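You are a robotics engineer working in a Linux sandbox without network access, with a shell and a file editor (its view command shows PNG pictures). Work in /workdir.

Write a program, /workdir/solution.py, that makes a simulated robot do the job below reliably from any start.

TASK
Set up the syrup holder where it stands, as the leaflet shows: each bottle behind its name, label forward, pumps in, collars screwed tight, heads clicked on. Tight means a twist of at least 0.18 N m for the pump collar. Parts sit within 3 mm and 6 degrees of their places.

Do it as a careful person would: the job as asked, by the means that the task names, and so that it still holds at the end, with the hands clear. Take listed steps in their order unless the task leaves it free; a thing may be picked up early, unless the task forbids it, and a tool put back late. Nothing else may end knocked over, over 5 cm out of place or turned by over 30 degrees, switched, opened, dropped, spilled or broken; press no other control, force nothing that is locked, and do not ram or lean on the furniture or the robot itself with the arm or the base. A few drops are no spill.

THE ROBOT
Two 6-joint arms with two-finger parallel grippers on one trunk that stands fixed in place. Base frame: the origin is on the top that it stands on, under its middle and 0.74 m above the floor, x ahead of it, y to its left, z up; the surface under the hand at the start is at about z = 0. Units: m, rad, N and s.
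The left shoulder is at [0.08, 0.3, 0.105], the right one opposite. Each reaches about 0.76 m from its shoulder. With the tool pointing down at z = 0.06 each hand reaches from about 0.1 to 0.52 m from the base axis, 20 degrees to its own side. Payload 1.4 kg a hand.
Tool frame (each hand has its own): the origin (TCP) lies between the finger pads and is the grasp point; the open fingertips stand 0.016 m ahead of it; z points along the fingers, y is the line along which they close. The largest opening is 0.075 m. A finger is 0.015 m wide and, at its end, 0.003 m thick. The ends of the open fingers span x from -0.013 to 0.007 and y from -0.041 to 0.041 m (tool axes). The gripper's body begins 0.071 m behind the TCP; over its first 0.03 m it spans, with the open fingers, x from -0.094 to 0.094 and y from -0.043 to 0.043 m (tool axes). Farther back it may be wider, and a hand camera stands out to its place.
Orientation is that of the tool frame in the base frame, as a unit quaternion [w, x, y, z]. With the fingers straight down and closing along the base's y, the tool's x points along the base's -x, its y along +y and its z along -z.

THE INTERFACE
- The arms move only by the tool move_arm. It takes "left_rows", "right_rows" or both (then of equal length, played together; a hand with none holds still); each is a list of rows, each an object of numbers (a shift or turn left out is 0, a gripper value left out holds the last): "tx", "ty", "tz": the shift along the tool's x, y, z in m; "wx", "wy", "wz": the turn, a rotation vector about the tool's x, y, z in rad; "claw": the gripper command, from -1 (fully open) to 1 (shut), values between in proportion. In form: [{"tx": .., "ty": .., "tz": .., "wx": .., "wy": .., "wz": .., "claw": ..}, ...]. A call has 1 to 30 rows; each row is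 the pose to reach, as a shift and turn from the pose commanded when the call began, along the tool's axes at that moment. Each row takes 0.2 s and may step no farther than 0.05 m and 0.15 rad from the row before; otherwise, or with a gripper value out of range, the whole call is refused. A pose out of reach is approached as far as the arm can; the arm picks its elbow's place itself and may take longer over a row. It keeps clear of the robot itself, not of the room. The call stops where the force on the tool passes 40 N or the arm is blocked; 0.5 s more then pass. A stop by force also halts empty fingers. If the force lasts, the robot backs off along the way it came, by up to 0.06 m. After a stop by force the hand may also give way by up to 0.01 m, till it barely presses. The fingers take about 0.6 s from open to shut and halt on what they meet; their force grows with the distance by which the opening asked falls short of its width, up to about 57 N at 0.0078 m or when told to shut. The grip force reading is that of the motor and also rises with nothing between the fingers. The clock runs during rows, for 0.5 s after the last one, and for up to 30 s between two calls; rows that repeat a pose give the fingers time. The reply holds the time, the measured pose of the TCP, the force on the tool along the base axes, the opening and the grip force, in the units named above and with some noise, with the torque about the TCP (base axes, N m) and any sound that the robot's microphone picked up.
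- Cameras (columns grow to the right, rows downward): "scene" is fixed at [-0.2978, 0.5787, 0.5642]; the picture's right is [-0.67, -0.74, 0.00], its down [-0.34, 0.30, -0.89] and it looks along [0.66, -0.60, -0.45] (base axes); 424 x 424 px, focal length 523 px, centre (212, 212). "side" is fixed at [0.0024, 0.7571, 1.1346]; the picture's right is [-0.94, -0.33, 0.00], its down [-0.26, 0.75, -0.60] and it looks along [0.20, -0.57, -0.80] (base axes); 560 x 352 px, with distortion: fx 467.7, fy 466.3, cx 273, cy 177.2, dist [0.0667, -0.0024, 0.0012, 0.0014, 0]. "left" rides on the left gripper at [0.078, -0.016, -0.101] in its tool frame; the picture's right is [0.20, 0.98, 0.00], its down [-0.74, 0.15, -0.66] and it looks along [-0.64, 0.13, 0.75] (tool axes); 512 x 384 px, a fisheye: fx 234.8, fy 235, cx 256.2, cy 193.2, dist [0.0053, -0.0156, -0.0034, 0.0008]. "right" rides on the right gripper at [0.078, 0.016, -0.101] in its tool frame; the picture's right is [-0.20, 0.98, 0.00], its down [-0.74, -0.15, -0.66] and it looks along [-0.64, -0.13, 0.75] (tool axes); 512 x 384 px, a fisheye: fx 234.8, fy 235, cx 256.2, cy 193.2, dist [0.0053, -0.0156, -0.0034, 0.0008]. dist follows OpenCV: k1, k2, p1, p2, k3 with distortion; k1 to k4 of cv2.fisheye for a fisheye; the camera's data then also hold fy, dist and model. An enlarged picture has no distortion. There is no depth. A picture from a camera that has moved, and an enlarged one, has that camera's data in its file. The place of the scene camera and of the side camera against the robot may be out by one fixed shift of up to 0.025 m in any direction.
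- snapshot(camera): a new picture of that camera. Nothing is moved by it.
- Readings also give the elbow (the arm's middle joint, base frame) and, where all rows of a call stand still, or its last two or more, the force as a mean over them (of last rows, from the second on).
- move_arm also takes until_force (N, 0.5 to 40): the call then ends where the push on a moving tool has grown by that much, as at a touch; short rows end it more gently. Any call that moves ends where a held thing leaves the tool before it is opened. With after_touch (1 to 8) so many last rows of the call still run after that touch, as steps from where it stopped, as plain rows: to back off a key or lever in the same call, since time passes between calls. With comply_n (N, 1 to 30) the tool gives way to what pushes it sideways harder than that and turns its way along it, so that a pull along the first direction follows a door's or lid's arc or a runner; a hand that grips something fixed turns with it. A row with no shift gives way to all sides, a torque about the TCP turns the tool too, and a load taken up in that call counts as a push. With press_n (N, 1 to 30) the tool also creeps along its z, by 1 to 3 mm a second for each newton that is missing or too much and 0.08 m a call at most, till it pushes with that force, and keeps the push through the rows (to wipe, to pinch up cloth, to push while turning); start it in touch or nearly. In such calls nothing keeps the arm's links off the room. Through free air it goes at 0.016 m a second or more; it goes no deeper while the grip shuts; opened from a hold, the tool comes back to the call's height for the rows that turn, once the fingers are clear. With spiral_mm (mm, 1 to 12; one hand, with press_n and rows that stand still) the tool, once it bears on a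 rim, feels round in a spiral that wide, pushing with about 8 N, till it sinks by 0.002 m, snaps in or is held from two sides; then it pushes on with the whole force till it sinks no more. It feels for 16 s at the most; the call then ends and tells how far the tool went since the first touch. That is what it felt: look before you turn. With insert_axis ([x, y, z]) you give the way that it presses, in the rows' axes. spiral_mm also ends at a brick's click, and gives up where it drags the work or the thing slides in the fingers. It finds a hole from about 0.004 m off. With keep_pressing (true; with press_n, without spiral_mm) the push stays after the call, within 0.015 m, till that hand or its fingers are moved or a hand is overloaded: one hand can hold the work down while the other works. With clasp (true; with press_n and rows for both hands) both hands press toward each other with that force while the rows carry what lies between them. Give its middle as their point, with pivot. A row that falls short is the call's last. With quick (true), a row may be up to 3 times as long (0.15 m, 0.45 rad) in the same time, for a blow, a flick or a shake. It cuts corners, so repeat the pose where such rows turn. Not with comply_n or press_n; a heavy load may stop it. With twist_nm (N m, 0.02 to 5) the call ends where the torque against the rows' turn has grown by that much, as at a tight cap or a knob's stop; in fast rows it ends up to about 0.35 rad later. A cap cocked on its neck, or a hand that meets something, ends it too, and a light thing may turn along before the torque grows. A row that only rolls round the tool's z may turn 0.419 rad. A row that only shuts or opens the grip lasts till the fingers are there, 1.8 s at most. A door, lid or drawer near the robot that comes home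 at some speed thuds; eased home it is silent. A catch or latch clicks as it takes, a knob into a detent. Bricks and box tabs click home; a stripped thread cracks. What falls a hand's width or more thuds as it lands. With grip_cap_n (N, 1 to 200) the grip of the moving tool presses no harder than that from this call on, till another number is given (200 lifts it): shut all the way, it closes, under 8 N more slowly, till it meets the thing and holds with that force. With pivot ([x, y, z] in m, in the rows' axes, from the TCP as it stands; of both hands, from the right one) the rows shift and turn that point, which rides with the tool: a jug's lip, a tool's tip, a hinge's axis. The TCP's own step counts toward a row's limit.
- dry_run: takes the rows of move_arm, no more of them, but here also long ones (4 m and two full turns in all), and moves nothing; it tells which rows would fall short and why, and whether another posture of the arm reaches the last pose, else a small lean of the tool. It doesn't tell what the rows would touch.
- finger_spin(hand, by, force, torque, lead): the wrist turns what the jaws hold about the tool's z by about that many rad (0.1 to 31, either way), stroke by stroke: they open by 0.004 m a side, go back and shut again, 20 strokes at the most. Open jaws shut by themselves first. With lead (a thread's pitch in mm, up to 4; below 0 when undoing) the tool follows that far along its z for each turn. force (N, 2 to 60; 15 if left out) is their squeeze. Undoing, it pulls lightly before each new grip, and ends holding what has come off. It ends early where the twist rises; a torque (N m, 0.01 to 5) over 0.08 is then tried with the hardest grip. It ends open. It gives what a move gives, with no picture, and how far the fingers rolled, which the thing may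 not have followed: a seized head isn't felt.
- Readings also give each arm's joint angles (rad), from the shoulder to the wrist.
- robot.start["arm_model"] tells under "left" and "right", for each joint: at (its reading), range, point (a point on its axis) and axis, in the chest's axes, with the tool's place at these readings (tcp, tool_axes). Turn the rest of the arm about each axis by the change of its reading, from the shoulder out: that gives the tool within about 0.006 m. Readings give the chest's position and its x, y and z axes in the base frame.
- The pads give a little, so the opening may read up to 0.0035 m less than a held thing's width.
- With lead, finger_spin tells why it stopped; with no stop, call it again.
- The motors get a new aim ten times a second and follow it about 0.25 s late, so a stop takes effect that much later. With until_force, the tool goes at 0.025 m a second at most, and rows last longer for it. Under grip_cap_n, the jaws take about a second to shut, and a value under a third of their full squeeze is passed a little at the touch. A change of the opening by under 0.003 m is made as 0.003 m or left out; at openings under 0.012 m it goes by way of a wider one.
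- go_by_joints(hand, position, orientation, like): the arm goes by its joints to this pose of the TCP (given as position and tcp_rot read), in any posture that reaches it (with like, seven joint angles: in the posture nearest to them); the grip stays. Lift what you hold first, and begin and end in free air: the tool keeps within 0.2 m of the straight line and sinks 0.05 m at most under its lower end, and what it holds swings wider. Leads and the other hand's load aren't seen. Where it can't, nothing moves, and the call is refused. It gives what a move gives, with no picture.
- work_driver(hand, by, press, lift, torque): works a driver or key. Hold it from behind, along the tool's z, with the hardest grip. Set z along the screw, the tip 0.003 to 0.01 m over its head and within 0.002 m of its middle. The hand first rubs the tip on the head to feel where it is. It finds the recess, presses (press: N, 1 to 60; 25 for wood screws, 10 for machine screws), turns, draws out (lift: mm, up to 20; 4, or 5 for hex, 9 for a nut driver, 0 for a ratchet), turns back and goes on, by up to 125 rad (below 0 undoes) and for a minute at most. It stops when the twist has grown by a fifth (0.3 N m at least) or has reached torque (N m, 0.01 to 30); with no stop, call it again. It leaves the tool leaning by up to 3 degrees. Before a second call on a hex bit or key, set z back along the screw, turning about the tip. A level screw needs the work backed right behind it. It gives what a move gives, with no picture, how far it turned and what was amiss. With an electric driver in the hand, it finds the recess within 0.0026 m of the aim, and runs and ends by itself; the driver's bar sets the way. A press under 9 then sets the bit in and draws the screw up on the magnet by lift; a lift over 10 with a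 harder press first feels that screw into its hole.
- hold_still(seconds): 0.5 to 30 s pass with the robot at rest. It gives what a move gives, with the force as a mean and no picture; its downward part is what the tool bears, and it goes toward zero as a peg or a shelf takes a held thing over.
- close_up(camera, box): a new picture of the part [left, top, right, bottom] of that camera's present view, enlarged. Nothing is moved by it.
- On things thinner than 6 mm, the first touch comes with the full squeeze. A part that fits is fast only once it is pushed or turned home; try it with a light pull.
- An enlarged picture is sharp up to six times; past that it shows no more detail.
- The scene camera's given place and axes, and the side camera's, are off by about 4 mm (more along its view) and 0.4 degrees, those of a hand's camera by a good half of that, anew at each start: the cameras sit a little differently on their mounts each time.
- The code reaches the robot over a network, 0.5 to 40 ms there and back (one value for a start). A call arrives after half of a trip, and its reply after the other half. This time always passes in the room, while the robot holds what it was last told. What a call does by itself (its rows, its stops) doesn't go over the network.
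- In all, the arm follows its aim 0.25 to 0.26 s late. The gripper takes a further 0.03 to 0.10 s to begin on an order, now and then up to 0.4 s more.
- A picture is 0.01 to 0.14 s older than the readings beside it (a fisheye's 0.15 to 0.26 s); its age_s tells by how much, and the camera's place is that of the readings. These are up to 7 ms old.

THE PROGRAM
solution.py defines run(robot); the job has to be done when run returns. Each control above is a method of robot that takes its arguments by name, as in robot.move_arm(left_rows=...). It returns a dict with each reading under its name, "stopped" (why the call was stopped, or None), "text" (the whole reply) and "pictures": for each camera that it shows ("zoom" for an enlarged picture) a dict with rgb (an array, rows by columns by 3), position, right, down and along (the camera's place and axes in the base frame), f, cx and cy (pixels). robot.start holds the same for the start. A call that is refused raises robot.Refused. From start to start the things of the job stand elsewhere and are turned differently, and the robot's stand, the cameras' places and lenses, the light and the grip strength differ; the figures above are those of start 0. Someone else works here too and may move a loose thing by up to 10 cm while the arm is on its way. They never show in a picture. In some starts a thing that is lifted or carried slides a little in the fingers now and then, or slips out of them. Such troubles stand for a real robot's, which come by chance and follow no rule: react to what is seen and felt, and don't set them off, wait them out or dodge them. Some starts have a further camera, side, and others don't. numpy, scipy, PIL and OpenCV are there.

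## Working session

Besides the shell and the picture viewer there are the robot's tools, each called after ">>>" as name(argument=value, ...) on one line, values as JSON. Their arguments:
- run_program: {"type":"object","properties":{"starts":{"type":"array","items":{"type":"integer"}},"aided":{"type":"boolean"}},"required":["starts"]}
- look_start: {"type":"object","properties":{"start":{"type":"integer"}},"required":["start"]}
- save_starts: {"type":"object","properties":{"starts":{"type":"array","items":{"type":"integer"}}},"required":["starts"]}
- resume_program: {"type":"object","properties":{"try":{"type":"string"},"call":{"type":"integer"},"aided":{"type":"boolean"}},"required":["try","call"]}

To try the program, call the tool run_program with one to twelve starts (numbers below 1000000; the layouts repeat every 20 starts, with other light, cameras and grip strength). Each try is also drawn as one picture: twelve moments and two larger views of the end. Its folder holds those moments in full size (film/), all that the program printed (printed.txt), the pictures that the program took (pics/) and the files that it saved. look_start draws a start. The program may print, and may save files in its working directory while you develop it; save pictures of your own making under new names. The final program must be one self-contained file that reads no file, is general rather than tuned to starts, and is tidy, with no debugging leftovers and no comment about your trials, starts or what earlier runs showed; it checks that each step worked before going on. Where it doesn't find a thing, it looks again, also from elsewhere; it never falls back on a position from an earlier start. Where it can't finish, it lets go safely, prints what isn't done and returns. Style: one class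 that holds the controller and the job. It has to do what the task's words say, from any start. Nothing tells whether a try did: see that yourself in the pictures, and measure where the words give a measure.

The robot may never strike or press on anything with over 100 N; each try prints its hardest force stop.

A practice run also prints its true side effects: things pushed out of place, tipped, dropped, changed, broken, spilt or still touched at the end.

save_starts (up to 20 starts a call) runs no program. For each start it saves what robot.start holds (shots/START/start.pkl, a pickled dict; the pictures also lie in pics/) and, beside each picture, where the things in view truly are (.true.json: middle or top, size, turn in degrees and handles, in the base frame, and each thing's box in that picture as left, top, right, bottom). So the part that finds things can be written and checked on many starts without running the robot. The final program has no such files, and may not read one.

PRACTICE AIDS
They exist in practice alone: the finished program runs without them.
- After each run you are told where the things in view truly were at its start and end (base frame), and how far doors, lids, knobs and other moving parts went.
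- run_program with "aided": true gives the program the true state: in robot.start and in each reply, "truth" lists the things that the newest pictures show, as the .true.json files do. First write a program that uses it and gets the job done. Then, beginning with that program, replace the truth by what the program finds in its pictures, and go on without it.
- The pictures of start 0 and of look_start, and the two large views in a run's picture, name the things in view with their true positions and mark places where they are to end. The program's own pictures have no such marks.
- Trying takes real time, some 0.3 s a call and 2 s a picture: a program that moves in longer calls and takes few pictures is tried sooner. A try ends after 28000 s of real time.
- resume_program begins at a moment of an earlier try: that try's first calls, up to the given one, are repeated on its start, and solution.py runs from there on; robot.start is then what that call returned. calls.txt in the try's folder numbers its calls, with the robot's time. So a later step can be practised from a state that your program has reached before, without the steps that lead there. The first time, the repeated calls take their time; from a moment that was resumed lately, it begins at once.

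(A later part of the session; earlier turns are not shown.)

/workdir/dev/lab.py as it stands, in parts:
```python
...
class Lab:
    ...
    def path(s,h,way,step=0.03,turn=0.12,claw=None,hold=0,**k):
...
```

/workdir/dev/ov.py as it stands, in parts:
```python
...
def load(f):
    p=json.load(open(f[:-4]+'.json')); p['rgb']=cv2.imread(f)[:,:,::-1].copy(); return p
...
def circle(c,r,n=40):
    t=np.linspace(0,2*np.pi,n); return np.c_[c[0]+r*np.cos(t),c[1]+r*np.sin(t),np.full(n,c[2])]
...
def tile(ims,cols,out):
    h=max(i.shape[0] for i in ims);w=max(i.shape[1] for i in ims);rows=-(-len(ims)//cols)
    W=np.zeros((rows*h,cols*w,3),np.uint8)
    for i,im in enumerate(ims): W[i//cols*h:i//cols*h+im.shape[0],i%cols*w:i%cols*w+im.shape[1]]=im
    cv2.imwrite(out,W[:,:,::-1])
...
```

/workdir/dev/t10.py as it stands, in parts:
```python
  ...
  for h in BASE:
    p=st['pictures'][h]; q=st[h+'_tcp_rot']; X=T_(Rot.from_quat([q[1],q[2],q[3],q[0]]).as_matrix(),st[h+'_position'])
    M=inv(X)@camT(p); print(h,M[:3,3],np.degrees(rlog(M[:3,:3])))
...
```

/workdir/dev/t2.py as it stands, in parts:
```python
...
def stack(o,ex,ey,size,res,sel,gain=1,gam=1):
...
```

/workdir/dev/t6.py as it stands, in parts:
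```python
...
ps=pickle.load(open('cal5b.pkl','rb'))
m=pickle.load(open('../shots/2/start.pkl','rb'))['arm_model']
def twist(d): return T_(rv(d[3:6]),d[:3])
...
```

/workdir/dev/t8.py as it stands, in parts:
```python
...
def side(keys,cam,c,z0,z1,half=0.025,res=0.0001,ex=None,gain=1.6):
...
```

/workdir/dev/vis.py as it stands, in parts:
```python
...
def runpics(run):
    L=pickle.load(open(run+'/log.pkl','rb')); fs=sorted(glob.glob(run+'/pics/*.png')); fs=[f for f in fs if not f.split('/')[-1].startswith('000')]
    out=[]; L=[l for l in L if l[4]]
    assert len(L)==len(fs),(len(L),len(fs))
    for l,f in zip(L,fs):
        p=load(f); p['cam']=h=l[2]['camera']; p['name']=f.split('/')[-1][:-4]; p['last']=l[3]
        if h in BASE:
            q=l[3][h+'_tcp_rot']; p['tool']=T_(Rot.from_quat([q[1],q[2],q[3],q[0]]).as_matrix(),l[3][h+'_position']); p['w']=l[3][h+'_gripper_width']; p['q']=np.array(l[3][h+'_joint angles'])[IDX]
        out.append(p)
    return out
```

View /workdir/pics/m.png

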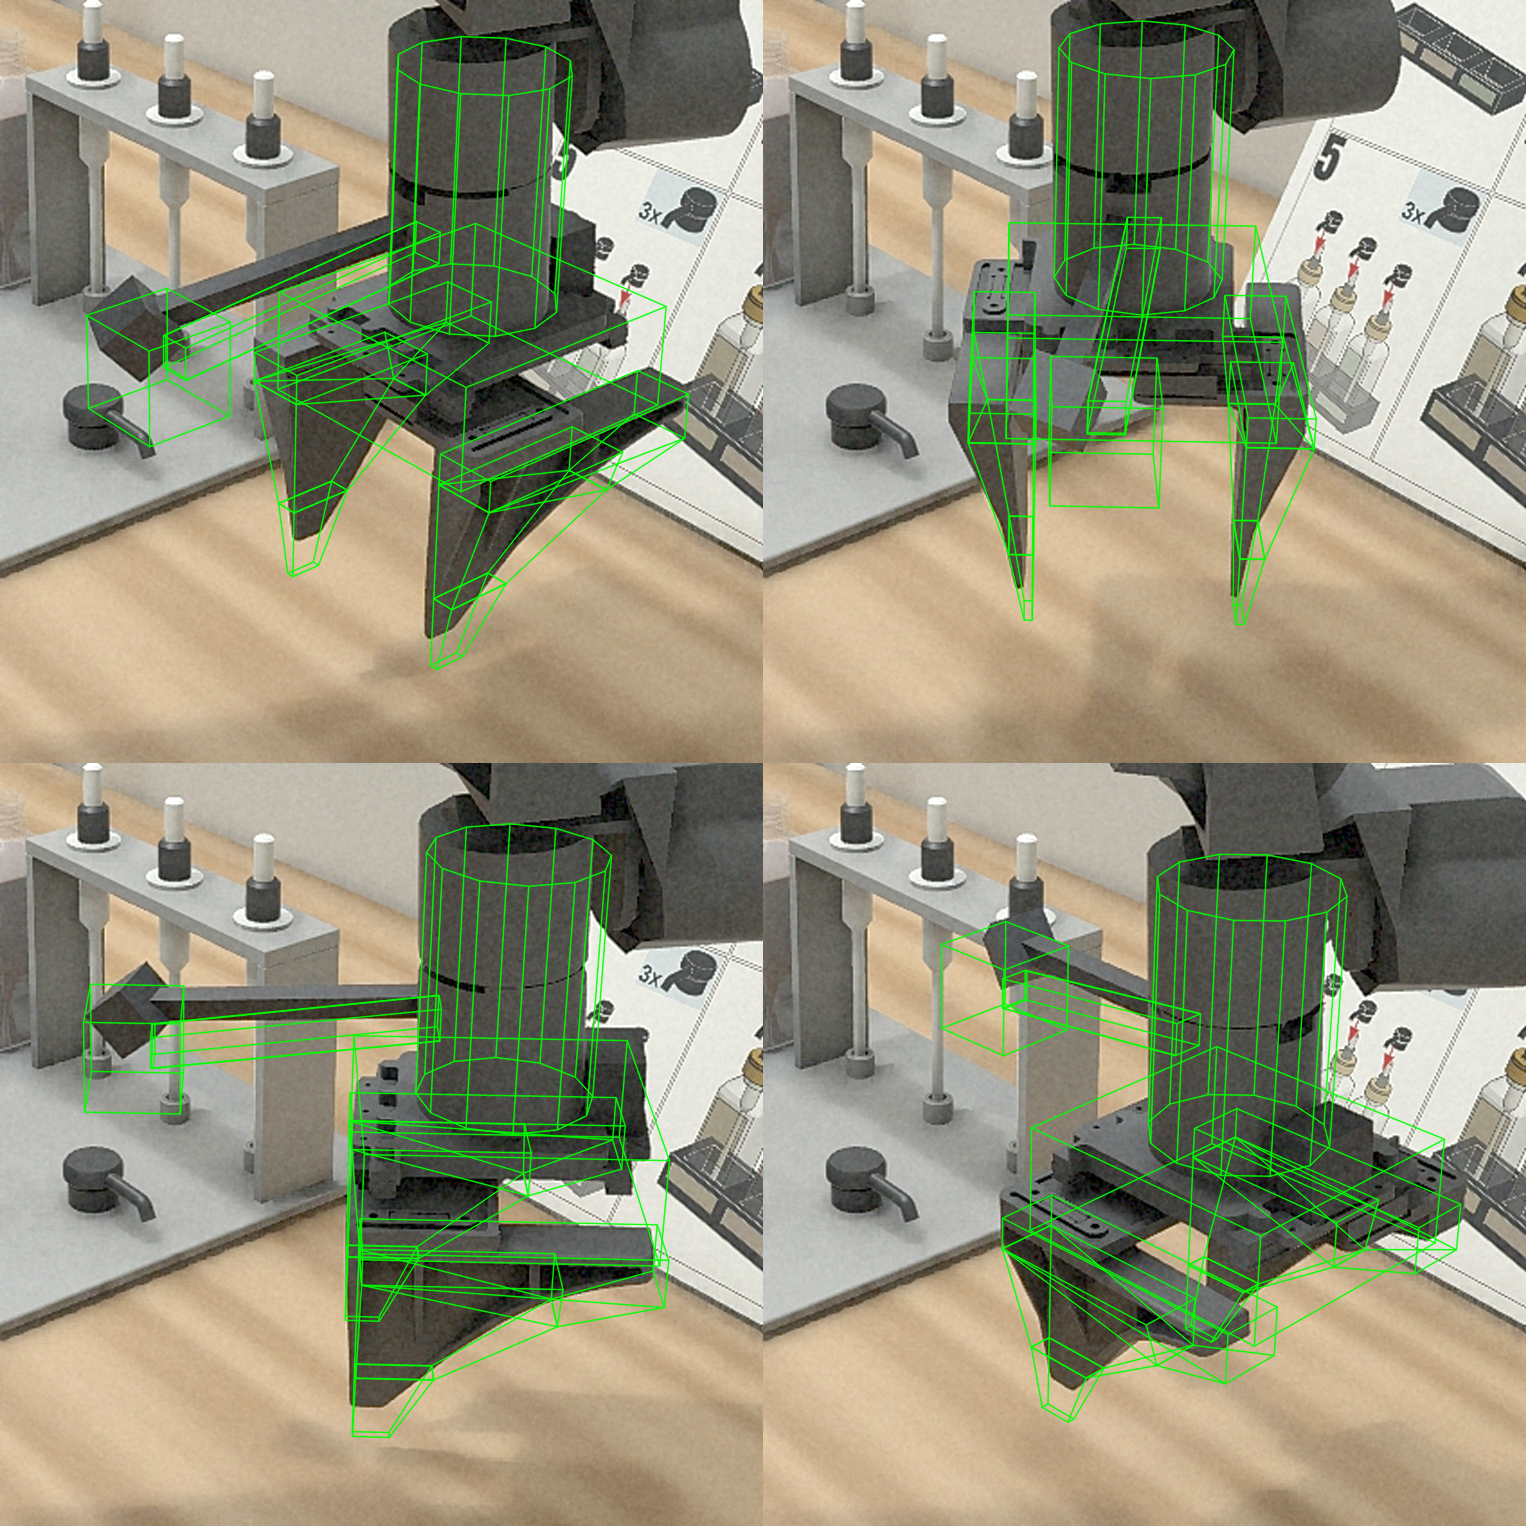

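```bash
cd /workdir/dev; cat > syrup.py <<'E'
"""Sets up the syrup holder: bottles in, pumps in, collars tight, heads on."""
import time
from types import SimpleNamespace as Record

import cv2
import numpy as np
from scipy.ndimage import gaussian_filter1d
from scipy.spatial import ConvexHull
from scipy.spatial.transform import Rotation

MM, DEG = 0.001, np.pi / 180
X, Y, Z = np.eye(3)
OTHER = {"left": "right", "right": "left"}


# ---------------------------------------------------------------- poses

def frame(position=(0, 0, 0), turn=(0, 0, 0)):
    """4 x 4 poses from positions and rotation vectors."""
    position, turn = np.broadcast_arrays(np.array(position, float), np.array(turn, float))
    pose = np.tile(np.eye(4), position.shape[:-1] + (1, 1))
    pose[..., :3, :3] = Rotation.from_rotvec(turn.reshape(-1, 3).copy()).as_matrix().reshape(pose[..., :3, :3].shape)
    pose[..., :3, 3] = position
    return pose


def about(axis, angle):
    return frame(turn=np.multiply.outer(angle, axis))


def rotvec(pose):
    return Rotation.from_matrix(pose[..., :3, :3].reshape(-1, 3, 3)).as_rotvec().reshape(pose.shape[:-2] + (3,))


def inverse(pose):
    return np.linalg.inv(pose)


def carried(pose, points):
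    """The points of a body that has this pose (or each of these poses)."""
    return points @ np.swapaxes(pose[..., :3, :3], -1, -2) + pose[..., None, :3, 3]


def nudged(pose, step):
    """Shifts a pose by step[:3] and turns it about its own origin by step[3:]."""
    step = np.asarray(step, float)
    moved = frame(turn=step[..., 3:]) @ pose
    moved[..., :3, 3] = pose[..., :3, 3] + step[..., :3]
    return moved


def between(start, end):
    """The step that nudges start to end."""
    return np.concatenate([end[..., :3, 3] - start[..., :3, 3], rotvec(end @ inverse(start))], -1)


def raised(pose, height):
    return frame(np.multiply.outer(height, Z)) @ pose


def leaning(position, azimuth, tilt):
    """A tool pose whose fingers close level and point down, leaning toward the azimuth."""
    return frame(position) @ about(Z, azimuth) @ about(Y, np.pi - np.asarray(tilt))


def twists(pose, axes):
    """World twists (6 x 6) of shifts along these axes and of turns about them through the pose's origin."""
    return np.block([[axes, np.cross(pose[:3, 3], axes.T).T], [0 * axes, axes]])


def unit(vectors):
    return vectors / (np.linalg.norm(vectors, axis=-1, keepdims=True) + 1e-12)


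def dot(a, b):
    return np.einsum("...i,...i", a, b)


# ---------------------------------------------------------------- the arms

JOINT_AXES = (Z, Y, Y, Y, X, Z)
LINKS = np.array([(0.02, 0, 0), (0, 0, 0.264), (0, 0, 0.2523), (0, 0, 0.074), (0, 0, 0), (0.044, 0, 0.1663)])
JOINT_RANGE = np.array([(-2.0, -0.75, 0.2, -1.296, -1.4, -2.059), (2.0, 1.9, 2.6, 1.776, 1.4, 2.059)])
USUAL_JOINTS = np.array([0, 0.1, 1.3, 1.3, 0, 0])
LINK_MASSES = np.array([0, 1.0, 0.9, 0.6, 0, 0.5])
# How far an arm may be from its readings: zero, play, sag and scale of each joint,
# then the foot's pose, the tool's pose, and a rest that changes with the posture.
ARM_DOUBT = np.r_[[1.8 * DEG] * 6, [0.25 * DEG] * 6, [0.2 * DEG] * 6, [0.3 * DEG] * 6, [3 * MM] * 3, [0.8 * DEG] * 3,
                  [2 * MM] * 3, [1 * DEG] * 3, [0.8 * MM] * 3, [0.2 * DEG] * 3]


def chain(foot, joints):
    """The frame at the end of each link; the last one is the tool."""
    frames = [foot]
    for k, (axis, link) in enumerate(zip(JOINT_AXES, LINKS)):
        frames.append(frames[-1] @ about(axis, joints[..., k]) @ frame(link))
    return np.stack(frames[1:], -3)


def joints_for(foot, tool):
    """Joint angles for tool poses; out of reach, the elbow comes out straight."""
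    tool = inverse(foot) @ tool
    wrist = tool[..., :3, 3] - tool[..., :3, :3] @ LINKS[5]
    swing = np.arctan2(wrist[..., 1], wrist[..., 0])
    local = about(Z, -swing) @ tool
    pitch = np.arctan2(local[..., 0, 2], local[..., 2, 2]) % (2 * np.pi)
    out = np.hypot(wrist[..., 0], wrist[..., 1]) - LINKS[0, 0] - LINKS[3, 2] * np.sin(pitch)
    up = wrist[..., 2] - LINKS[3, 2] * np.cos(pitch)
    upper, fore = LINKS[1:3, 2]
    elbow = np.arccos(np.clip((out ** 2 + up ** 2 - upper ** 2 - fore ** 2) / (2 * upper * fore), -1, 1))
    shoulder = np.arctan2(out, up) - np.arctan2(fore * np.sin(elbow), upper + fore * np.cos(elbow))
    return np.stack([swing, shoulder, elbow, pitch - shoulder - elbow, -np.arcsin(np.clip(local[..., 1, 2], -1, 1)),
                     np.arctan2(local[..., 1, 0], local[..., 1, 1])], -1)


def slack(joints):
    """The least angle by which any joint is inside its range."""
    return np.minimum(joints - JOINT_RANGE[0], JOINT_RANGE[1] - joints).min(-1)


# ---------------------------------------------------------------- shapes
# A shape is a list of convex solids. A tint weighs log red, green and blue so that
# the sum is greater inside the solid's outline than outside; ANY takes any contrast.

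DARK, LIGHT, ANY = (-0.33, -0.33, -0.33), (0.33, 0.33, 0.33), (0, 0, 0)
GREY, YELLOW = (-0.7, 0.1, 0.9), (0.6, 0.4, -1.0)
FLAVOURS = {"vanilla": (0.4, 0.6, -1.0), "caramel": (1.0, -0.8, -0.2), "mint": (-1.2, 1.2, 0.0)}


def marks(a, b, face, back, outward, tint):
    """Sample points of an edge: place, direction, the two faces' normals, the way out, the tint."""
    length = np.linalg.norm(b - a)
    count = max(1, round(length / np.clip(length / 12, 3 * MM, 12 * MM)))
    return np.array([[a + (b - a) * (k + 0.5) / count, (b - a) / length, face, back, outward, tint]
                     for k in range(count)], float)


def solid(corners, tint=None, opaque=True):
    """A convex solid from its corners in mm; with a tint, its outline is looked for."""
    corners = np.array(corners, float) * MM
    hull = ConvexHull(corners)
    normals, edges, skin = hull.equations[:, :3], [np.zeros((0, 6, 3))], []
    for i, triangle in enumerate(hull.simplices):
        a, b, c = corners[triangle]
        n = int(np.ceil(max(map(np.linalg.norm, (b - a, c - b, a - c))) / (8 * MM)))
        skin += [a + (b - a) * u / n + (c - a) * v / n for u in range(n + 1) for v in range(n + 1 - u)]
        for k, j in enumerate(hull.neighbors[i]):
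            if tint and j > i and normals[i] @ normals[j] < 0.999:
                edges.append(marks(*corners[np.delete(triangle, k)], normals[i], normals[j],
                                   normals[i] + normals[j], tint))
    return Record(planes=np.unique(hull.equations.round(6), axis=0), corners=corners, edges=np.concatenate(edges),
                  skin=np.array(skin), tint=tint, opaque=opaque)


def patch(corners, normal, tint):
    """A flat, convex patch of colour that shows from one side."""
    corners = np.array(corners, float) * MM
    edges = [marks(a, b, normal, 0 * normal, unit(a + b - 2 * corners.mean(0)), tint)
             for a, b in zip(corners, np.roll(corners, 1, 0))]
    return Record(planes=None, edges=np.concatenate(edges), tint=tint)


def ring(radius, z, half=0):
    """Corners of a level circle, or of a square with corners of that radius."""
    angles = (np.arange(24) + 0.5) * np.pi / 12
    way = np.c_[np.cos(angles), np.sin(angles)]
    return np.c_[1.004 * radius * way + max(half - radius, 0) * np.sign(way), np.full(24, z)]


def lathed(*stations):
    return np.vstack([ring(*station) for station in stations])


def block(xs, ys, zs):
    return [(x, y, z) for x in xs for y in ys for z in zs]


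def plate(x, ys, zs):
    return [(x, ys[0], zs[0]), (x, ys[1], zs[0]), (x, ys[1], zs[1]), (x, ys[0], zs[1])]


def shape(*parts):
    solids = [part for part in parts if part.planes is not None]
    skin = np.vstack([part.skin for part in solids])
    _, sparse = np.unique(np.round(skin / (8 * MM)), axis=0, return_index=True)
    return Record(solids=solids, edges=np.concatenate([part.edges for part in parts]),
                  skin=np.unique(np.vstack([skin[sparse]] + [part.corners for part in solids]), axis=0))


POCKETS = (75 * MM, 0.0, -75 * MM)
BOARD_TOP, POCKET_FLOOR, HOLDER_TOP, BOTTLE_TOP = 8 * MM, 4 * MM, 34 * MM, 130 * MM
BOARD = shape(solid(block((-145, 145), (-230, 230), (-8, 0))),
              patch([(-145, -230, 0), (145, -230, 0), (145, 230, 0), (-145, 230, 0)], Z, GREY),
              solid(block((68, 112), (-224, -30), (118, 126))),
              solid(block((68, 112), (-224, -216), (0, 118))), solid(block((68, 112), (-38, -30), (0, 118))))
HOLDER = shape(solid(block((-36, 36), (-113, 113), (4, 34)), DARK),
               *[patch(plate(-36.4, (y / MM - 31.4, y / MM + 31.4), (12, 29.6)), -X, LIGHT) for y in POCKETS])
LABEL = patch(plate(-26.4, (-20, 20), (41, 80.9)), -X, LIGHT)
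BOTTLES = {name: shape(solid(lathed((5, 1.5, 25), (5, 95.5, 25)), tint), patch(ring(5, 95.5, 25), Z, LIGHT),
                       solid(lathed((6, 0, 26), (6, 96, 26), (10, 102, 23.5), (13.7, 112)), opaque=False),
                       solid(lathed((13.7, 112), (13.7, 130)), opaque=False), LABEL)
           for name, tint in FLAVOURS.items()}
PUMP = shape(solid(lathed((3, -121), (3, -46)), ANY), solid(lathed((3, -46), (7.4, -40), (7.4, 0)), ANY),
             solid(lathed((13.6, 0), (13.6, 2.7)), LIGHT), solid(lathed((7.9, 2.7), (7.9, 19.5), (6.3, 21)), DARK),
             solid(lathed((4.5, 21), (4.5, 41)), LIGHT))
COLLAR = shape(solid(lathed((18.3, 0), (18.3, 14), (17.6, 18)), YELLOW), patch(ring(8.7, 18.1), Z, DARK))
HEAD = shape(solid(lathed((12, 0), (12, 11)), DARK), solid(lathed((14, 11.5), (14, 19.5), (12.3, 22)), DARK),
             solid([(x, y, z + 17) for x in (-13, -39) for y, z, _ in ring(3.4, 0)[::2]], DARK),
             solid([(x + 0.85 * u, y, z - 0.53 * u) for x, z in ((-37, 16.5), (-41.7, 9.3))
                    for u, y, _ in ring(3.4, 0)[::2]], DARK))
# Sections of a finger from its tip: z, its back's x and its thickness.
FINGER_SECTIONS = ((16, -6, 3), (-2, -22, 6), (-28, -55, 16), (-46, -94, 24), (-62, -94, 24))
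FINGERS = {side: shape(*[solid([(x, side * y, z) for z, back, thick in pair for x in (7, back) for y in (0, thick)], DARK)
                         for pair in zip(FINGER_SECTIONS, FINGER_SECTIONS[1:])]) for side in (1, -1)}
PALM = shape(solid(block((-94, 8), (-55, 55), (-88, -56))), solid(lathed((31, -88), (31, -200)) - (44, 0, 0)))
CAMERA = shape(solid(block((-13, 13), (-13, 13), (-26, -1))))
E
python3 - <<'E'
import sys,time; sys.path.insert(0,'/workdir/dev')
t=time.time()
from syrup import *
print(time.time()-t)
import pickle
for n,s in dict(BOARD=BOARD,HOLDER=HOLDER,B=BOTTLES['mint'],PUMP=PUMP,COLLAR=COLLAR,HEAD=HEAD,F=FINGERS[1],PALM=PALM,CAM=CAMERA).items(): print(n,len(s.edges),len(s.skin),[len(x.planes) for x in s.solids])
L=pickle.load(open('/workdir/runs/006_start2/log.pkl','rb'))
np.set_printoptions(precision=3,suppress=True,linewidth=150)
for l in L[::5]:
  for h,y in (('left',.3),('right',-.3)):
    r=l[3]; q=r[h+'_tcp_rot']; T=frame(r[h+'_position'],Rotation.from_quat(q,scalar_first=True).as_rotvec())
    foot=frame((.06,y,.105)); j=joints_for(foot,T); a=np.array(r[h+'_joint angles'])[[0,1,3,4,5,6]]
    s=-1 if h=='left' else 1
    print(h,j,j-np.array([s*a[0],a[1],a[2]-.2402,a[3]+.2402,-s*(np.pi/2-a[4])*-1,s*a[5]]),abs(chain(foot,j)[-1]-T).max().round(6))
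E
```

```text
1.5013928413391113
BOARD 124 5127 [6, 6, 6, 6]
HOLDER 272 749 [6]
B 540 608 [26, 74, 26]
PUMP 1272 326 [26, 50, 26, 50, 26]
COLLAR 312 120 [50]
HEAD 504 196 [26, 50, 14, 14]
F 373 306 [6, 6, 6, 6]
PALM 0 1071 [6, 26]
CAM 0 82 [6]
left [-0.012 -0.258  1.462  1.416 -0.007 -0.012] [-0.    -0.    -0.    -0.    -0.014 -0.   ] 0.0
right [ 0.008  0.462  1.043  1.676 -0.006 -0.01 ] [ 0.001 -0.002  0.003 -0.    -0.013  0.   ] 0.0
left [-0.013 -0.259  1.463  1.416 -0.007 -0.013] [-0.001 -0.001  0.001 -0.    -0.014 -0.001] 0.0
right [ 0.621 -0.246  1.815  1.088  0.198  0.362] [ 0.     0.002 -0.001  0.002  0.398  0.001] 0.0
left [-0.013 -0.257  1.461  1.418 -0.007 -0.013] [-0.001  0.001 -0.001  0.001 -0.014 -0.001] 0.0
right [-0.073 -0.615  2.246  1.266 -0.47  -1.062] [ 0.    -0.002  0.001 -0.    -0.94   0.003] 0.0
left [-0.013 -0.257  1.461  1.418 -0.007 -0.013] [-0.001  0.001 -0.001  0.001 -0.014 -0.001] 0.0
right [-0.073 -0.615  2.246  1.266 -0.47  -1.062] [ 0.    -0.002  0.001 -0.    -0.94   0.003] 0.0
left [-0.013 -0.257  1.461  1.418 -0.007 -0.013] [-0.001  0.001 -0.001  0.001 -0.014 -0.001] 0.0
right [ 0.025 -0.692  2.311  0.972 -0.349 -0.603] [ 0.001 -0.001 -0.001 -0.001 -0.7    0.003] 0.0
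left [-0.012 -0.258  1.462  1.417 -0.007 -0.013] [-0.     0.     0.     0.001 -0.014 -0.001] 0.0
right [ 0.281  0.364  1.288  1.62  -0.002  0.281] [ 0.     0.001 -0.001 -0.001 -0.004  0.   ] 0.0
left [-0.623 -0.092  1.495  1.228 -0.13  -0.237] [ 0.002  0.001  0.     0.    -0.261 -0.   ] 0.0
right [-0.177 -0.392  1.594  1.611 -0.073 -0.171] [ 0.001  0.001 -0.002  0.001 -0.147 -0.   ] 0.0
left [-0.586 -0.428  2.003  0.826 -0.288 -0.296] [-0.     0.     0.    -0.    -0.578  0.001] 0.0
right [-0.177 -0.392  1.594  1.611 -0.073 -0.171] [ 0.001  0.001 -0.002  0.001 -0.146  0.   ] 0.0
left [-0.582 -0.443  2.018  0.822 -0.291 -0.298] [-0.001  0.     0.     0.001 -0.581 -0.001] 0.0
right [-0.177 -0.392  1.594  1.611 -0.073 -0.171] [ 0.001  0.001 -0.002  0.001 -0.147 -0.   ] 0.0
```

```bash
cd /workdir/dev; cat >> syrup.py <<'E'
STALK = shape(solid(block((-20, -19), (-7, 7), (-135, -118)) + block((82, 83), (-20, 20), (-120, -106)), opaque=False))


def showing(edges, eye):
    """Which edge points lie on an outline as seen from the eye (or each eye), in the shape's frame."""
    front = eye @ edges[:, 2].T - dot(edges[:, 2], edges[:, 0])
    back = eye @ edges[:, 3].T - dot(edges[:, 3], edges[:, 0])
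    grazing = 0.2 * np.linalg.norm(eye - edges[:, 0].mean(0), axis=-1, keepdims=True) * ~edges[:, 3].any(1)
    return (front > grazing) != (back > 0)


def pierces(part, starts, ends, margin):
    """Which segments, given in the solid's frame, pass within the margin of it."""
    middle = part.corners.mean(0)
    way = unit(ends - starts)
    radius = np.linalg.norm(part.corners - middle, axis=1).max() + abs(margin)
    near = np.linalg.norm(np.cross(middle - starts, way), axis=1) < radius
    a, b = (points[near] @ part.planes[:, :3].T + part.planes[:, 3] - margin for points in (starts, ends))
    crossing = a / np.where(a == b, 1e-12, a - b)
    enters = np.where(a > 0, np.where(b > 0, 2, crossing), 0).max(1)
    near[near] = enters < np.where((a <= 0) & (b > 0), crossing, 1).min(1)
    return near


# ---------------------------------------------------------------- pictures

def pixels(view, points):
    """Where points in the camera's frame show; pixel centres lie at whole numbers."""
    x, y, z = np.moveaxis(points, -1, 0)
    if view.fisheye is None:
        scale = 1 / np.maximum(z, 1e-3)
    else:
        radius = np.hypot(x, y) + 1e-9
        angle = np.minimum(np.arctan2(radius, z), 1.5)
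        scale = angle * np.polyval([*view.fisheye[::-1], 1], angle ** 2) / radius
    return np.stack([x * scale, y * scale], -1) * view.focal + view.centre


def framed(view, at, border=4):
    size = np.array(view.image.shape[1::-1])
    inside = ((at > border) & (at < size - border)).all(-1)
    if view.fisheye is not None:
        inside &= np.linalg.norm(at - size / 2, axis=-1) < size[0] / 2 - border - 4
    return inside


def colours(view, at):
    """Log colours at these pixels."""
    flat = np.resize(np.clip(at, -9, 999).astype(np.float32), (at.size // 1024 + 1, 512, 2))
    found = cv2.remap(view.image, flat, None, cv2.INTER_LINEAR, borderMode=cv2.BORDER_REPLICATE)
    return found.reshape(-1, 3)[:at.size // 2].reshape(at.shape[:-1] + (3,))


def tinted(change, tint):
    """How strongly a change of log colour is the one that the tint expects."""
    return np.where(tint.any(-1), dot(change, tint), np.abs(change).mean(-1))


def nearest_edges(view, at, normal, tint, window):
    """Offset along each normal of the best edge within its window, and that edge's strength."""
    reach = int(window.max()) + 4
    steps = np.arange(-reach, reach + 1.0)
    line = at[:, None] + steps[:, None] * normal[:, None]
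    aside = normal[:, None, ::-1] * (1.5, -1.5)
    profile = (colours(view, line - aside) + colours(view, line) + colours(view, line + aside)) / 3
    slope = tinted(-gaussian_filter1d(profile, 0.9, axis=1, order=1, mode="nearest"), tint[:, None])
    before, peak, after = slope[:, :-2], slope[:, 1:-1], slope[:, 2:]
    offset = steps[1:-1] + np.clip(0.5 * (before - after) / np.minimum(before - 2 * peak + after, -1e-9), -1, 1)
    valid = (peak > before) & (peak >= after) & (abs(offset) < window[:, None]) & framed(view, line[:, 1:-1], 1)
    best = np.argmax(valid * np.maximum(peak, 0) ** 0.7 * np.exp(-(offset / window[:, None]) ** 2), axis=1)
    rows = np.arange(len(at))
    return offset[rows, best], (peak * valid)[rows, best]


def contrast(view, edges, poses, reach):
    """For each pose of a shape, the summed contrast across its outline and the count of points seen."""
    local = inverse(view.pose) @ poses
    which, k = np.nonzero(showing(edges, inverse(local)[:, :3, 3]))
    point, along, outward = np.einsum("nij,naj->ani", local[which, :3, :3], edges[k][:, (0, 1, 4)])
    point += local[which, :3, 3]
    across = unit(np.cross(along, point))
    across *= reach * np.sign(dot(across, outward))[:, None]
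    inner, outer = pixels(view, point - across), pixels(view, point + across)
    seen = framed(view, inner) & framed(view, outer)
    seen[seen] = ~view.covered[tuple(outer[seen].astype(int).T[::-1])]
    value = np.tanh(tinted(colours(view, inner) - colours(view, outer), edges[k, 5]) / 0.2)
    return np.bincount(which, value * seen, len(poses)), np.bincount(which, seen, len(poses))


class Trouble(Exception):
    """A step did not work."""


class SyrupStation:
    """The controller and the job.

    One Kalman filter holds the errors of both arms, the mounts of the hand cameras and the poses of
    all parts, each relative to what it stands on, sits in or is held by. Outlines in the hand cameras'
    pictures correct it, and all moves are planned for where the fingers truly are.
    """

    def __init__(self, robot):
        self.robot = robot
        self.random = np.random.default_rng(0)
        self.cov = np.zeros((0, 0))
        self.things, self.arms = [], {}
        start = robot.start
        for hand in OTHER:
            points = np.array(start["arm_model"][hand]["point"]) + start["chest position"]
            self.arms[hand] = Record(hand=hand, foot=frame((*points[0, :2], points[1, 2])), joints=USUAL_JOINTS,
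                                     play=np.zeros(6), load=0.0, error=0 * ARM_DOUBT, at=self.slots(ARM_DOUBT),
                                     parent=None, held=None, fingers={})
        self.note(start)
        for hand, arm in self.arms.items():
            picture = start["pictures"][hand]
            axes = Rotation.from_matrix(np.transpose([picture[key] for key in ("right", "down", "along")]))
            mount = inverse(arm.read) @ frame(picture["position"], axes.as_rotvec())
            arm.camera = self.add("camera", CAMERA, arm, mount, (2.5, 2.5, 2.5, 0.25, 0.25, 0.25))
            arm.fingers = {side: self.add("finger", FINGERS[side], arm) for side in FINGERS}
            arm.parts = [arm.camera, self.add("palm", PALM, arm), self.add("stalk", STALK, arm), *arm.fingers.values()]
        self.update()

    # ------------------------------------------------------------ the filter

    def slots(self, doubt):
        size = len(self.cov)
        self.cov = np.pad(self.cov, (0, len(doubt)))
        self.cov[size:, size:] = np.diag(doubt ** 2)
        return slice(size, len(self.cov))

    def add(self, kind, form, parent, pose=np.eye(4), doubt=(0,) * 6):
        thing = Record(kind=kind, name=kind, shape=form, at=self.slots(np.zeros(6)), match=0.0, seen=0)
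        self.things.append(thing)
        self.attach(thing, parent, pose, doubt)
        return thing

    def attach(self, thing, parent, pose, doubt):
        """Gives a thing a new pose in a parent's frame, known within the doubt (mm and degrees)."""
        thing.parent, thing.pose = parent, pose
        self.cov[thing.at] = self.cov[:, thing.at] = 0
        self.loosen(thing, doubt)
        self.update()

    def loosen(self, thing, doubt):
        """Adds doubt (mm and degrees) to a thing's pose, or to the changing rest of an arm's error."""
        last = slice(thing.at.stop - 6, thing.at.stop)
        self.cov[last, last] += np.diag((np.repeat((MM, DEG), 3) * doubt) ** 2)

    def joint_terms(self, arm, joints, play):
        """What the zero, play, sag and scale of each joint are multiplied by."""
        frames = chain(arm.foot, joints)
        ends = frames[..., :3, 3]
        pivots = ends - np.einsum("...kij,kj->...ki", frames[..., :3, :3], LINKS)
        axes = np.einsum("...kij,kj->...ki", frames[..., :3, :3], JOINT_AXES)
        weights = 9.8 * np.triu(np.ones((6, 6))) * (LINK_MASSES + arm.load * np.eye(6)[5])
        torque = dot(np.cross(weights @ ends - weights.sum(1)[:, None] * pivots, -Z), axes)
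        return np.stack(np.broadcast_arrays(1.0, play, torque, joints - USUAL_JOINTS), -2)

    def update(self):
        """Works out each world pose, and the twist that it makes when the filter's state changes."""
        for arm in self.arms.values():
            terms = self.joint_terms(arm, arm.joints, arm.play)
            at_foot, at_tool, rest = arm.error[24:].reshape(3, 6)
            foot = nudged(arm.foot, at_foot)
            frames = chain(foot, arm.joints + (terms * arm.error[:24].reshape(4, 6)).sum(0))
            arm.world = nudged(frames[-1] @ frame(at_tool[:3], at_tool[3:]), rest)
            axes = np.einsum("kij,kj->ki", frames[:, :3, :3], JOINT_AXES)
            joints = np.hstack([np.cross(np.vstack([foot[:3, 3], frames[:-1, :3, 3]]), axes), axes]).T
            arm.moves = np.zeros((6, len(self.cov)))
            arm.moves[:, arm.at] = np.hstack([joints * term for term in terms] + [
                twists(foot, np.eye(3)), twists(arm.world, arm.world[:3, :3]), twists(arm.world, np.eye(3))])
            arm.links = np.vstack([foot[:3, 3], frames[:4, :3, 3]])
            for side, finger in arm.fingers.items():
                finger.pose = frame(side * arm.width / 2 * Y)
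        for thing in sorted(self.things, key=lambda thing: len(self.lineage(thing))):
            base = thing.parent.world if thing.parent else np.eye(4)
            thing.world = base @ thing.pose
            thing.moves = thing.parent.moves.copy() if thing.parent else np.zeros((6, len(self.cov)))
            thing.moves[:, thing.at] = twists(thing.world, base[:3, :3])

    def lineage(self, thing):
        return [thing] + self.lineage(thing.parent) if thing else []

    def shift(self, step):
        for arm in self.arms.values():
            arm.error = arm.error + step[arm.at]
        for thing in self.things:
            thing.pose = nudged(thing.pose, step[thing.at])
        self.update()

    def note(self, reply):
        """Takes in a reply's readings. What was known of an arm's rest error fades as it moves."""
        self.reply = reply
        for hand, arm in self.arms.items():
            w, *xyz = reply[hand + "_tcp_rot"]
            arm.read = frame(reply[hand + "_position"], Rotation.from_quat([*xyz, w]).as_rotvec())
            arm.width = reply[hand + "_gripper_width"]
            joints = joints_for(arm.foot, arm.read)
            kept = np.exp(-np.linalg.norm(joints - arm.joints) / 0.4)
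            rest = slice(arm.at.stop - 6, arm.at.stop)
            self.cov[rest] *= kept
            self.cov[:, rest] *= kept
            self.cov[rest, rest] += (1 - kept ** 2) * np.diag(ARM_DOUBT[-6:] ** 2)
            arm.error[-6:] *= kept
            arm.joints = joints
        self.update()

    # ------------------------------------------------------------ seeing

    def picture(self, arm, target=None, radius=0.05):
        """A whole picture of a hand's camera, or a close-up of a ball round the target."""
        if target is None:
            taken = self.robot.snapshot(camera=arm.hand)["pictures"][arm.hand]
        else:
            point = carried(inverse(arm.camera.world), target[None])[0]
            half = np.clip(arm.lens.focal[0] * radius / np.linalg.norm(point), 45, 100)
            size = np.array(arm.lens.image.shape[1::-1])
            middle = np.clip(pixels(arm.lens, point), half + 2, size - half - 2)
            box = [int(side) for side in (*(middle - half), *(middle + half))]
            taken = self.robot.close_up(camera=arm.hand, box=box)["pictures"]["zoom"]
        view = Record(arm=arm, pose=arm.camera.world, fisheye=taken["dist"] if target is None else None,
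                      focal=np.array([taken["f"], taken.get("fy", taken["f"])]),
                      centre=np.array([taken["cx"], taken["cy"]]) - 0.5,
                      image=cv2.GaussianBlur(np.log(taken["rgb"].astype(np.float32) + 20), (0, 0), 0.6))
        covered = np.zeros(view.image.shape[:2], np.uint8)
        for thing in (arm.parts[1], *arm.fingers.values()):
            for part in thing.shape.solids:
                points = carried(inverse(view.pose) @ thing.world, part.skin)
                at = pixels(view, points[points[:, 2] > 0.01])
                if len(at):
                    cv2.fillConvexPoly(covered, cv2.convexHull(np.int32(at)), 1)
        view.covered = cv2.dilate(covered, np.ones((7, 7))) > 0
        if target is None:
            arm.lens = view
        return view

    def outline(self, view, things):
        """The edge points of these things that should show in a view: their owners and their data."""
        eye, owners, edges = view.pose[:3, 3], [], []
        for number, thing in enumerate(things):
            own = thing.shape.edges[showing(thing.shape.edges, carried(inverse(thing.world), eye[None])[0])]
            own = own[framed(view, pixels(view, carried(inverse(view.pose) @ thing.world, own[:, 0])))]
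            owners.append(np.full(len(own), number))
            edges.append(own)
        owners, edges = np.concatenate(owners), np.concatenate(edges)
        worlds = np.array([thing.world for thing in things])[owners]
        points = carried(worlds, edges[:, :1])[:, 0]
        way = unit(eye - points)
        hidden = np.zeros(len(points), bool)
        for thing in self.things:
            own = np.array([other is thing for other in things])[owners]
            for part in thing.shape.solids:
                if part.opaque and thing is not view.arm.camera:
                    alike = (edges[:, 5] == part.tint).all(1) if part.tint else np.zeros(len(own), bool)
                    starts = points + way * np.where(alike, -0.15, np.where(own, 0, 4 * MM))[:, None]
                    starts, end = carried(inverse(thing.world), starts), carried(inverse(thing.world), eye[None])
                    for some, margin in ((own, -0.3 * MM), (~own, 1.5 * MM)):
                        hidden[some] |= pierces(part, starts[some], end + 0 * starts[some], margin)
        return owners[~hidden], edges[~hidden]

    def sightings(self, view, things, owners, edges, widest):
        """Finds the edge points in a view: their offsets in pixels, and how these follow the filter's state."""
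        to_camera = inverse(view.pose)
        worlds = np.array([thing.world for thing in things])[owners]
        points = carried(worlds, edges[:, :1])[:, 0]
        at = pixels(view, carried(to_camera, points))
        slope = (pixels(view, carried(to_camera, points[:, None] + 1e-5 * np.eye(3))) - at[:, None]) / 1e-5
        along, outward = np.einsum("nij,naj->ani", worlds[:, :3, :3], edges[:, (1, 4)])
        normal = unit(np.einsum("ni,nij->nj", along, slope))[:, ::-1] * (1, -1)
        gain = np.einsum("nij,nj->ni", slope, normal)
        sign = np.sign(dot(gain, outward))[:, None]
        normal, gain = normal * sign, gain * sign
        moves = np.array([thing.moves - view.arm.camera.moves for thing in things])
        rows = np.einsum("ni,nik->nk", np.hstack([gain, np.cross(points, gain)]), moves[owners])
        noise = np.hypot(0.4, 0.2 * MM * np.linalg.norm(gain, axis=1))
        window = np.maximum(np.minimum(3 * np.sqrt(dot(rows @ self.cov, rows)), widest), 0) + 3 * noise
        offset, strength = nearest_edges(view, at, normal, edges[:, 5], window)
        weight = np.clip((strength - 0.012) / 0.03, 0, 1) / noise ** 2
        weight *= np.minimum(1, 25 / np.maximum(np.bincount(owners, strength > 0.02), 1))[owners]
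        return Record(owners=owners, rows=rows, offset=offset, weight=weight, noise=noise, window=window, at=at,
                      normal=normal, strength=strength)

    def fit(self, view, things, start=None, widest=25):
        """Corrects the filter by the outlines of these things, and notes how well each of them matched."""
        size = len(self.cov)
        prior = np.pad(self.cov, (0, len(things)))
        prior[size:, size:] = 0.5 ** 2 * np.eye(len(things))  # each outline may show swollen or shrunk
        total = np.pad(np.zeros(size) if start is None else start, (0, len(things)))
        self.shift(total)
        for stage in range(5):
            view.pose = view.arm.camera.world
            if stage % 2 == 0:
                owners, edges = self.outline(view, things)
            if not len(owners):
                self.shift(-total)
                return
            seen = self.sightings(view, things, owners, edges, widest * 0.45 ** stage)
            rows = np.hstack([seen.rows, np.eye(len(things))[owners]])
            wanted = seen.offset + seen.rows @ total[:size]
            before = total
            for scale in (0.8, 0.55, 0.4):
                weight = seen.weight / (1 + ((wanted - rows @ total) / (scale * seen.window + seen.noise)) ** 2) ** 2
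                after = np.linalg.solve(np.eye(len(prior)) + prior @ (rows.T * weight) @ rows, prior)
                total = after @ (rows.T @ (weight * wanted))
            self.shift(total - before)
        self.cov = (after + after.T)[:size, :size] / 2
        view.pose = view.arm.camera.world
        matched = (seen.strength > 0.02) & (abs(wanted - rows @ total) < 2.5 * seen.noise)
        for number, thing in enumerate(things):
            thing.seen = np.sum(owners == number)
            thing.match = matched[owners == number].sum() / max(thing.seen, 1)
        view.found, view.matched = seen, matched

    def likeness(self, views, edges, poses, reach):
        """How well a shape's outline fits at each pose, in the one or two views that suit it best."""
        sums, counts = np.transpose([contrast(view, edges, poses, reach) for view in views], (1, 0, 2))
        return np.sort(sums / (counts + 15), axis=0)[-2:].mean(0)

    def refine(self, views, edges, pose, spread, reach, draws=400):
        """The best pose near a given one. The spread turns unit random numbers into nudges."""
        best = np.zeros((1, spread.shape[1]))
        for size in (1, 0.5, 0.25, 0.12, 0.06):
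            tried = np.vstack([best, np.resize(best, (draws, best.shape[1]))
                               + size * self.random.standard_normal((draws, best.shape[1]))])
            scores = self.likeness(views, edges, nudged(pose, tried @ spread.T), max(reach * size, 1.5 * MM))
            best = tried[np.argsort(-scores)[:draws // 40]]
        return best[0], scores.max()

    def guess(self, view, thing, reach, draws=1500):
        """A step of the filter's state that lays a thing's outline on a view, however unsure its pose."""
        view.pose = view.arm.camera.world
        follows = np.linalg.solve(twists(thing.world, np.eye(3)), thing.moves - view.arm.camera.moves)
        spread = np.linalg.cholesky(follows @ self.cov @ follows.T + 1e-12 * np.eye(6))
        best, _ = self.refine([view], thing.shape.edges, thing.world, spread, reach, draws)
        return self.cov @ follows.T @ np.linalg.solve(spread.T, best)

    # ------------------------------------------------------------ moving

    def readings_for(self, arm, poses, play=None):
        """The joint angles to be read when the tool truly is at these poses."""
        at_foot, at_tool, rest = arm.error[24:].reshape(3, 6)
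        joints = joints_for(nudged(arm.foot, at_foot), nudged(poses, -rest) @ inverse(frame(at_tool[:3], at_tool[3:])))
        read = joints
        for _ in range(2):
            terms = self.joint_terms(arm, read, arm.play if play is None else play)
            read = joints - (terms * arm.error[:24].reshape(4, 6)).sum(-2)
        return read

    def move(self, arm, poses, claw=None, speed=0.15, **options):
        """Takes the tool through the poses in straight stretches, starting and ending gently."""
        poses = np.array([arm.world, *poses])
        steps = between(poses[:-1], poses[1:])
        lengths = np.maximum(np.linalg.norm(steps[:, :3], axis=1) / (0.2 * speed),
                             np.linalg.norm(steps[:, 3:], axis=1) / min(0.12, speed)) + 1e-6
        marks = np.r_[0, np.cumsum(lengths)]
        count = int(np.ceil(marks[-1])) + (marks[-1] > 0.3)
        progress = np.cumsum(np.minimum(1, np.minimum(np.arange(count) + 1, count - np.arange(count)) / 2))
        progress *= marks[-1] / progress[-1]
        stretch = np.clip(np.searchsorted(marks, progress) - 1, 0, len(steps) - 1)
        path = nudged(poses[stretch], steps[stretch] * ((progress - marks[stretch]) / lengths[stretch])[:, None])
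        plays = [arm.play]
        for change in np.diff([arm.joints, *self.readings_for(arm, path)], axis=0):
            plays.append(np.clip(plays[-1] + change / (0.3 * DEG), -1, 1))
        aims = chain(arm.foot, self.readings_for(arm, path, np.array(plays[1:])))[:, -1]
        aims, origin = np.concatenate([aims, aims[-1:]]), arm.read
        arm.play = plays[-1]
        for first in range(0, len(aims), 30):
            local = inverse(origin) @ aims[first:first + 30]
            rows = [dict(zip(("tx", "ty", "tz", "wx", "wy", "wz"), map(float, row)), **self.claw(claw))
                    for row in np.hstack([local[:, :3, 3], rotvec(local)])]
            self.note(self.robot.move_arm(**{arm.hand + "_rows": rows}, **options))
            if self.reply["stopped"]:
                return False
            origin = origin @ local[-1]
        return True

    def claw(self, width):
        return {} if width is None else {"claw": float(np.clip(1 - 2 * width / 0.075, -1, 1))}
E
cat > rig.py <<'E'
"""Dev harness: logs every call, keeps pictures for offline replay."""
import sys, pickle, time, copy, os, traceback
sys.path.insert(0,'/workdir/dev')
import numpy as np
np.set_printoptions(precision=4,suppress=True,linewidth=190)
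import syrup
from syrup import *
class Tap:
    def __init__(s,robot):
        s._r=robot; s.start=robot.start; s.Refused=robot.Refused; s.log=[]; s.n=0; s.t0=time.time(); s.busy=0; s.truth=robot.start.get('truth')
    def __getattr__(s,name):
        if name.startswith('_'): raise AttributeError(name)
        def call(**k):
            t=time.time(); r=getattr(s._r,name)(**k); s.n+=1; s.busy+=time.time()-t
            s.log.append((name,k,{a:({c:{x:y for x,y in p.items() if x!='rgb'} for c,p in b.items()} if a=='pictures' else b) for a,b in r.items()}))
            if 'truth' in r: s.truth=r['truth']
            extra=[l for l in r['text'].split('\n') if l.strip() and not l.startswith(('t:','left_','right_','chest','left joints','right joints','truth','taken')) and 'times; it' not in l]
            if extra or r['stopped']: print('   !',s.n,name,r['stopped'],extra)
            return r
        return call
    def save(s):
        pickle.dump(({a:b for a,b in s.start.items()},s.log),open('log.pkl','wb')); print('calls',s.n,'real time %.0f, in calls %.0f'%(time.time()-s.t0,s.busy))
class Replay:
    class Refused(Exception): pass
    def __init__(s,run):
        import glob, cv2
        s.start,s.log=pickle.load(open(run+'/log.pkl','rb')); s.n=0; s.truth=s.start.get('truth')
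        s.files=sorted((f for f in glob.glob(run+'/pics/*.png') if not os.path.basename(f).startswith('000')),key=lambda f:int(os.path.basename(f).split('_')[0]))
        s.k=0
    def __getattr__(s,name):
        if name.startswith('_'): raise AttributeError(name)
        def call(**k):
            nm,_,r=s.log[s.n]; s.n+=1
            assert nm==name,(s.n,nm,name)
            r=dict(r); r['pictures']={c:dict(p) for c,p in r['pictures'].items()}
            for p in r['pictures'].values():
                p['rgb']=cv2.imread(s.files[s.k])[:,:,::-1].copy(); s.k+=1
            if 'truth' in r: s.truth=r['truth']
            return r
        return call
def rgb(view,gain=1.3): return np.clip(255*((np.exp(view.image)-20).clip(0)/255*gain)**0.75,0,255).astype(np.uint8)
def shown(view,sc=1.5):
    im=cv2.resize(rgb(view),None,fx=sc,fy=sc,interpolation=cv2.INTER_CUBIC)
    if hasattr(view,'found'):
        for u,m in zip(view.found.at,view.matched):
            cv2.circle(im,tuple(np.int32(((u+.5)*sc-.5)*8)),7,(0,255,0) if m else (255,0,0),-1,cv2.LINE_AA,3)
    return im
def tile(ims,cols,out='/workdir/pics/m.png'):
    h=max(i.shape[0] for i in ims);w=max(i.shape[1] for i in ims);rows=-(-len(ims)//cols)
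    W=np.zeros((rows*h,cols*w,3),np.uint8)
    for i,im in enumerate(ims): W[i//cols*h:i//cols*h+im.shape[0],i%cols*w:i%cols*w+im.shape[1]]=im
    cv2.imwrite(out,W[:,:,::-1])
def fmt(T): return '(%.1f %.1f %.1f | %.1f %.1f %.1f)'%(*T[:3,3]/MM,np.degrees(np.arcsin(T[0,2])),np.degrees(np.arcsin(T[1,2])),np.degrees(np.arctan2(T[1,0],T[0,0])))
E
cat > ../solution.py <<'E'
import sys; sys.path.insert(0,'/workdir/dev')
from rig import *
def run(robot):
    r=Tap(robot); s=SyrupStation(r)
    try:
        for h,k in (('left',1),('right',-1)):
            a=s.arms[h]; p=a.world[:3,3]
            s.move(a,[leaning((p[0]-.005,p[1],.155),0,8*DEG),leaning((p[0]-.03,p[1],.2),0,22*DEG),leaning((.3,k*.26,.225),-k*15*DEG,24*DEG)])
        for h,k in (('left',1),('right',-1)):
            a=s.arms[h]
            s.picture(a); s.picture(a,carried(a.world,np.zeros((1,3)))[0],0.05)
            for p,az,t in (((.36,.24,.225),-55,26),((.31,.09,.235),-25,28),((.33,-.02,.235),-10,35)):
                s.move(a,[leaning((p[0],k*p[1],p[2]),k*az*DEG,t*DEG)]); s.picture(a)
            s.move(a,[leaning((.3,k*.26,.225),-k*15*DEG,24*DEG)],claw=0.03); s.picture(a); s.picture(a,carried(a.world,np.zeros((1,3)))[0],0.05)
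    finally: r.save()
E
```

```text
(no output)
```

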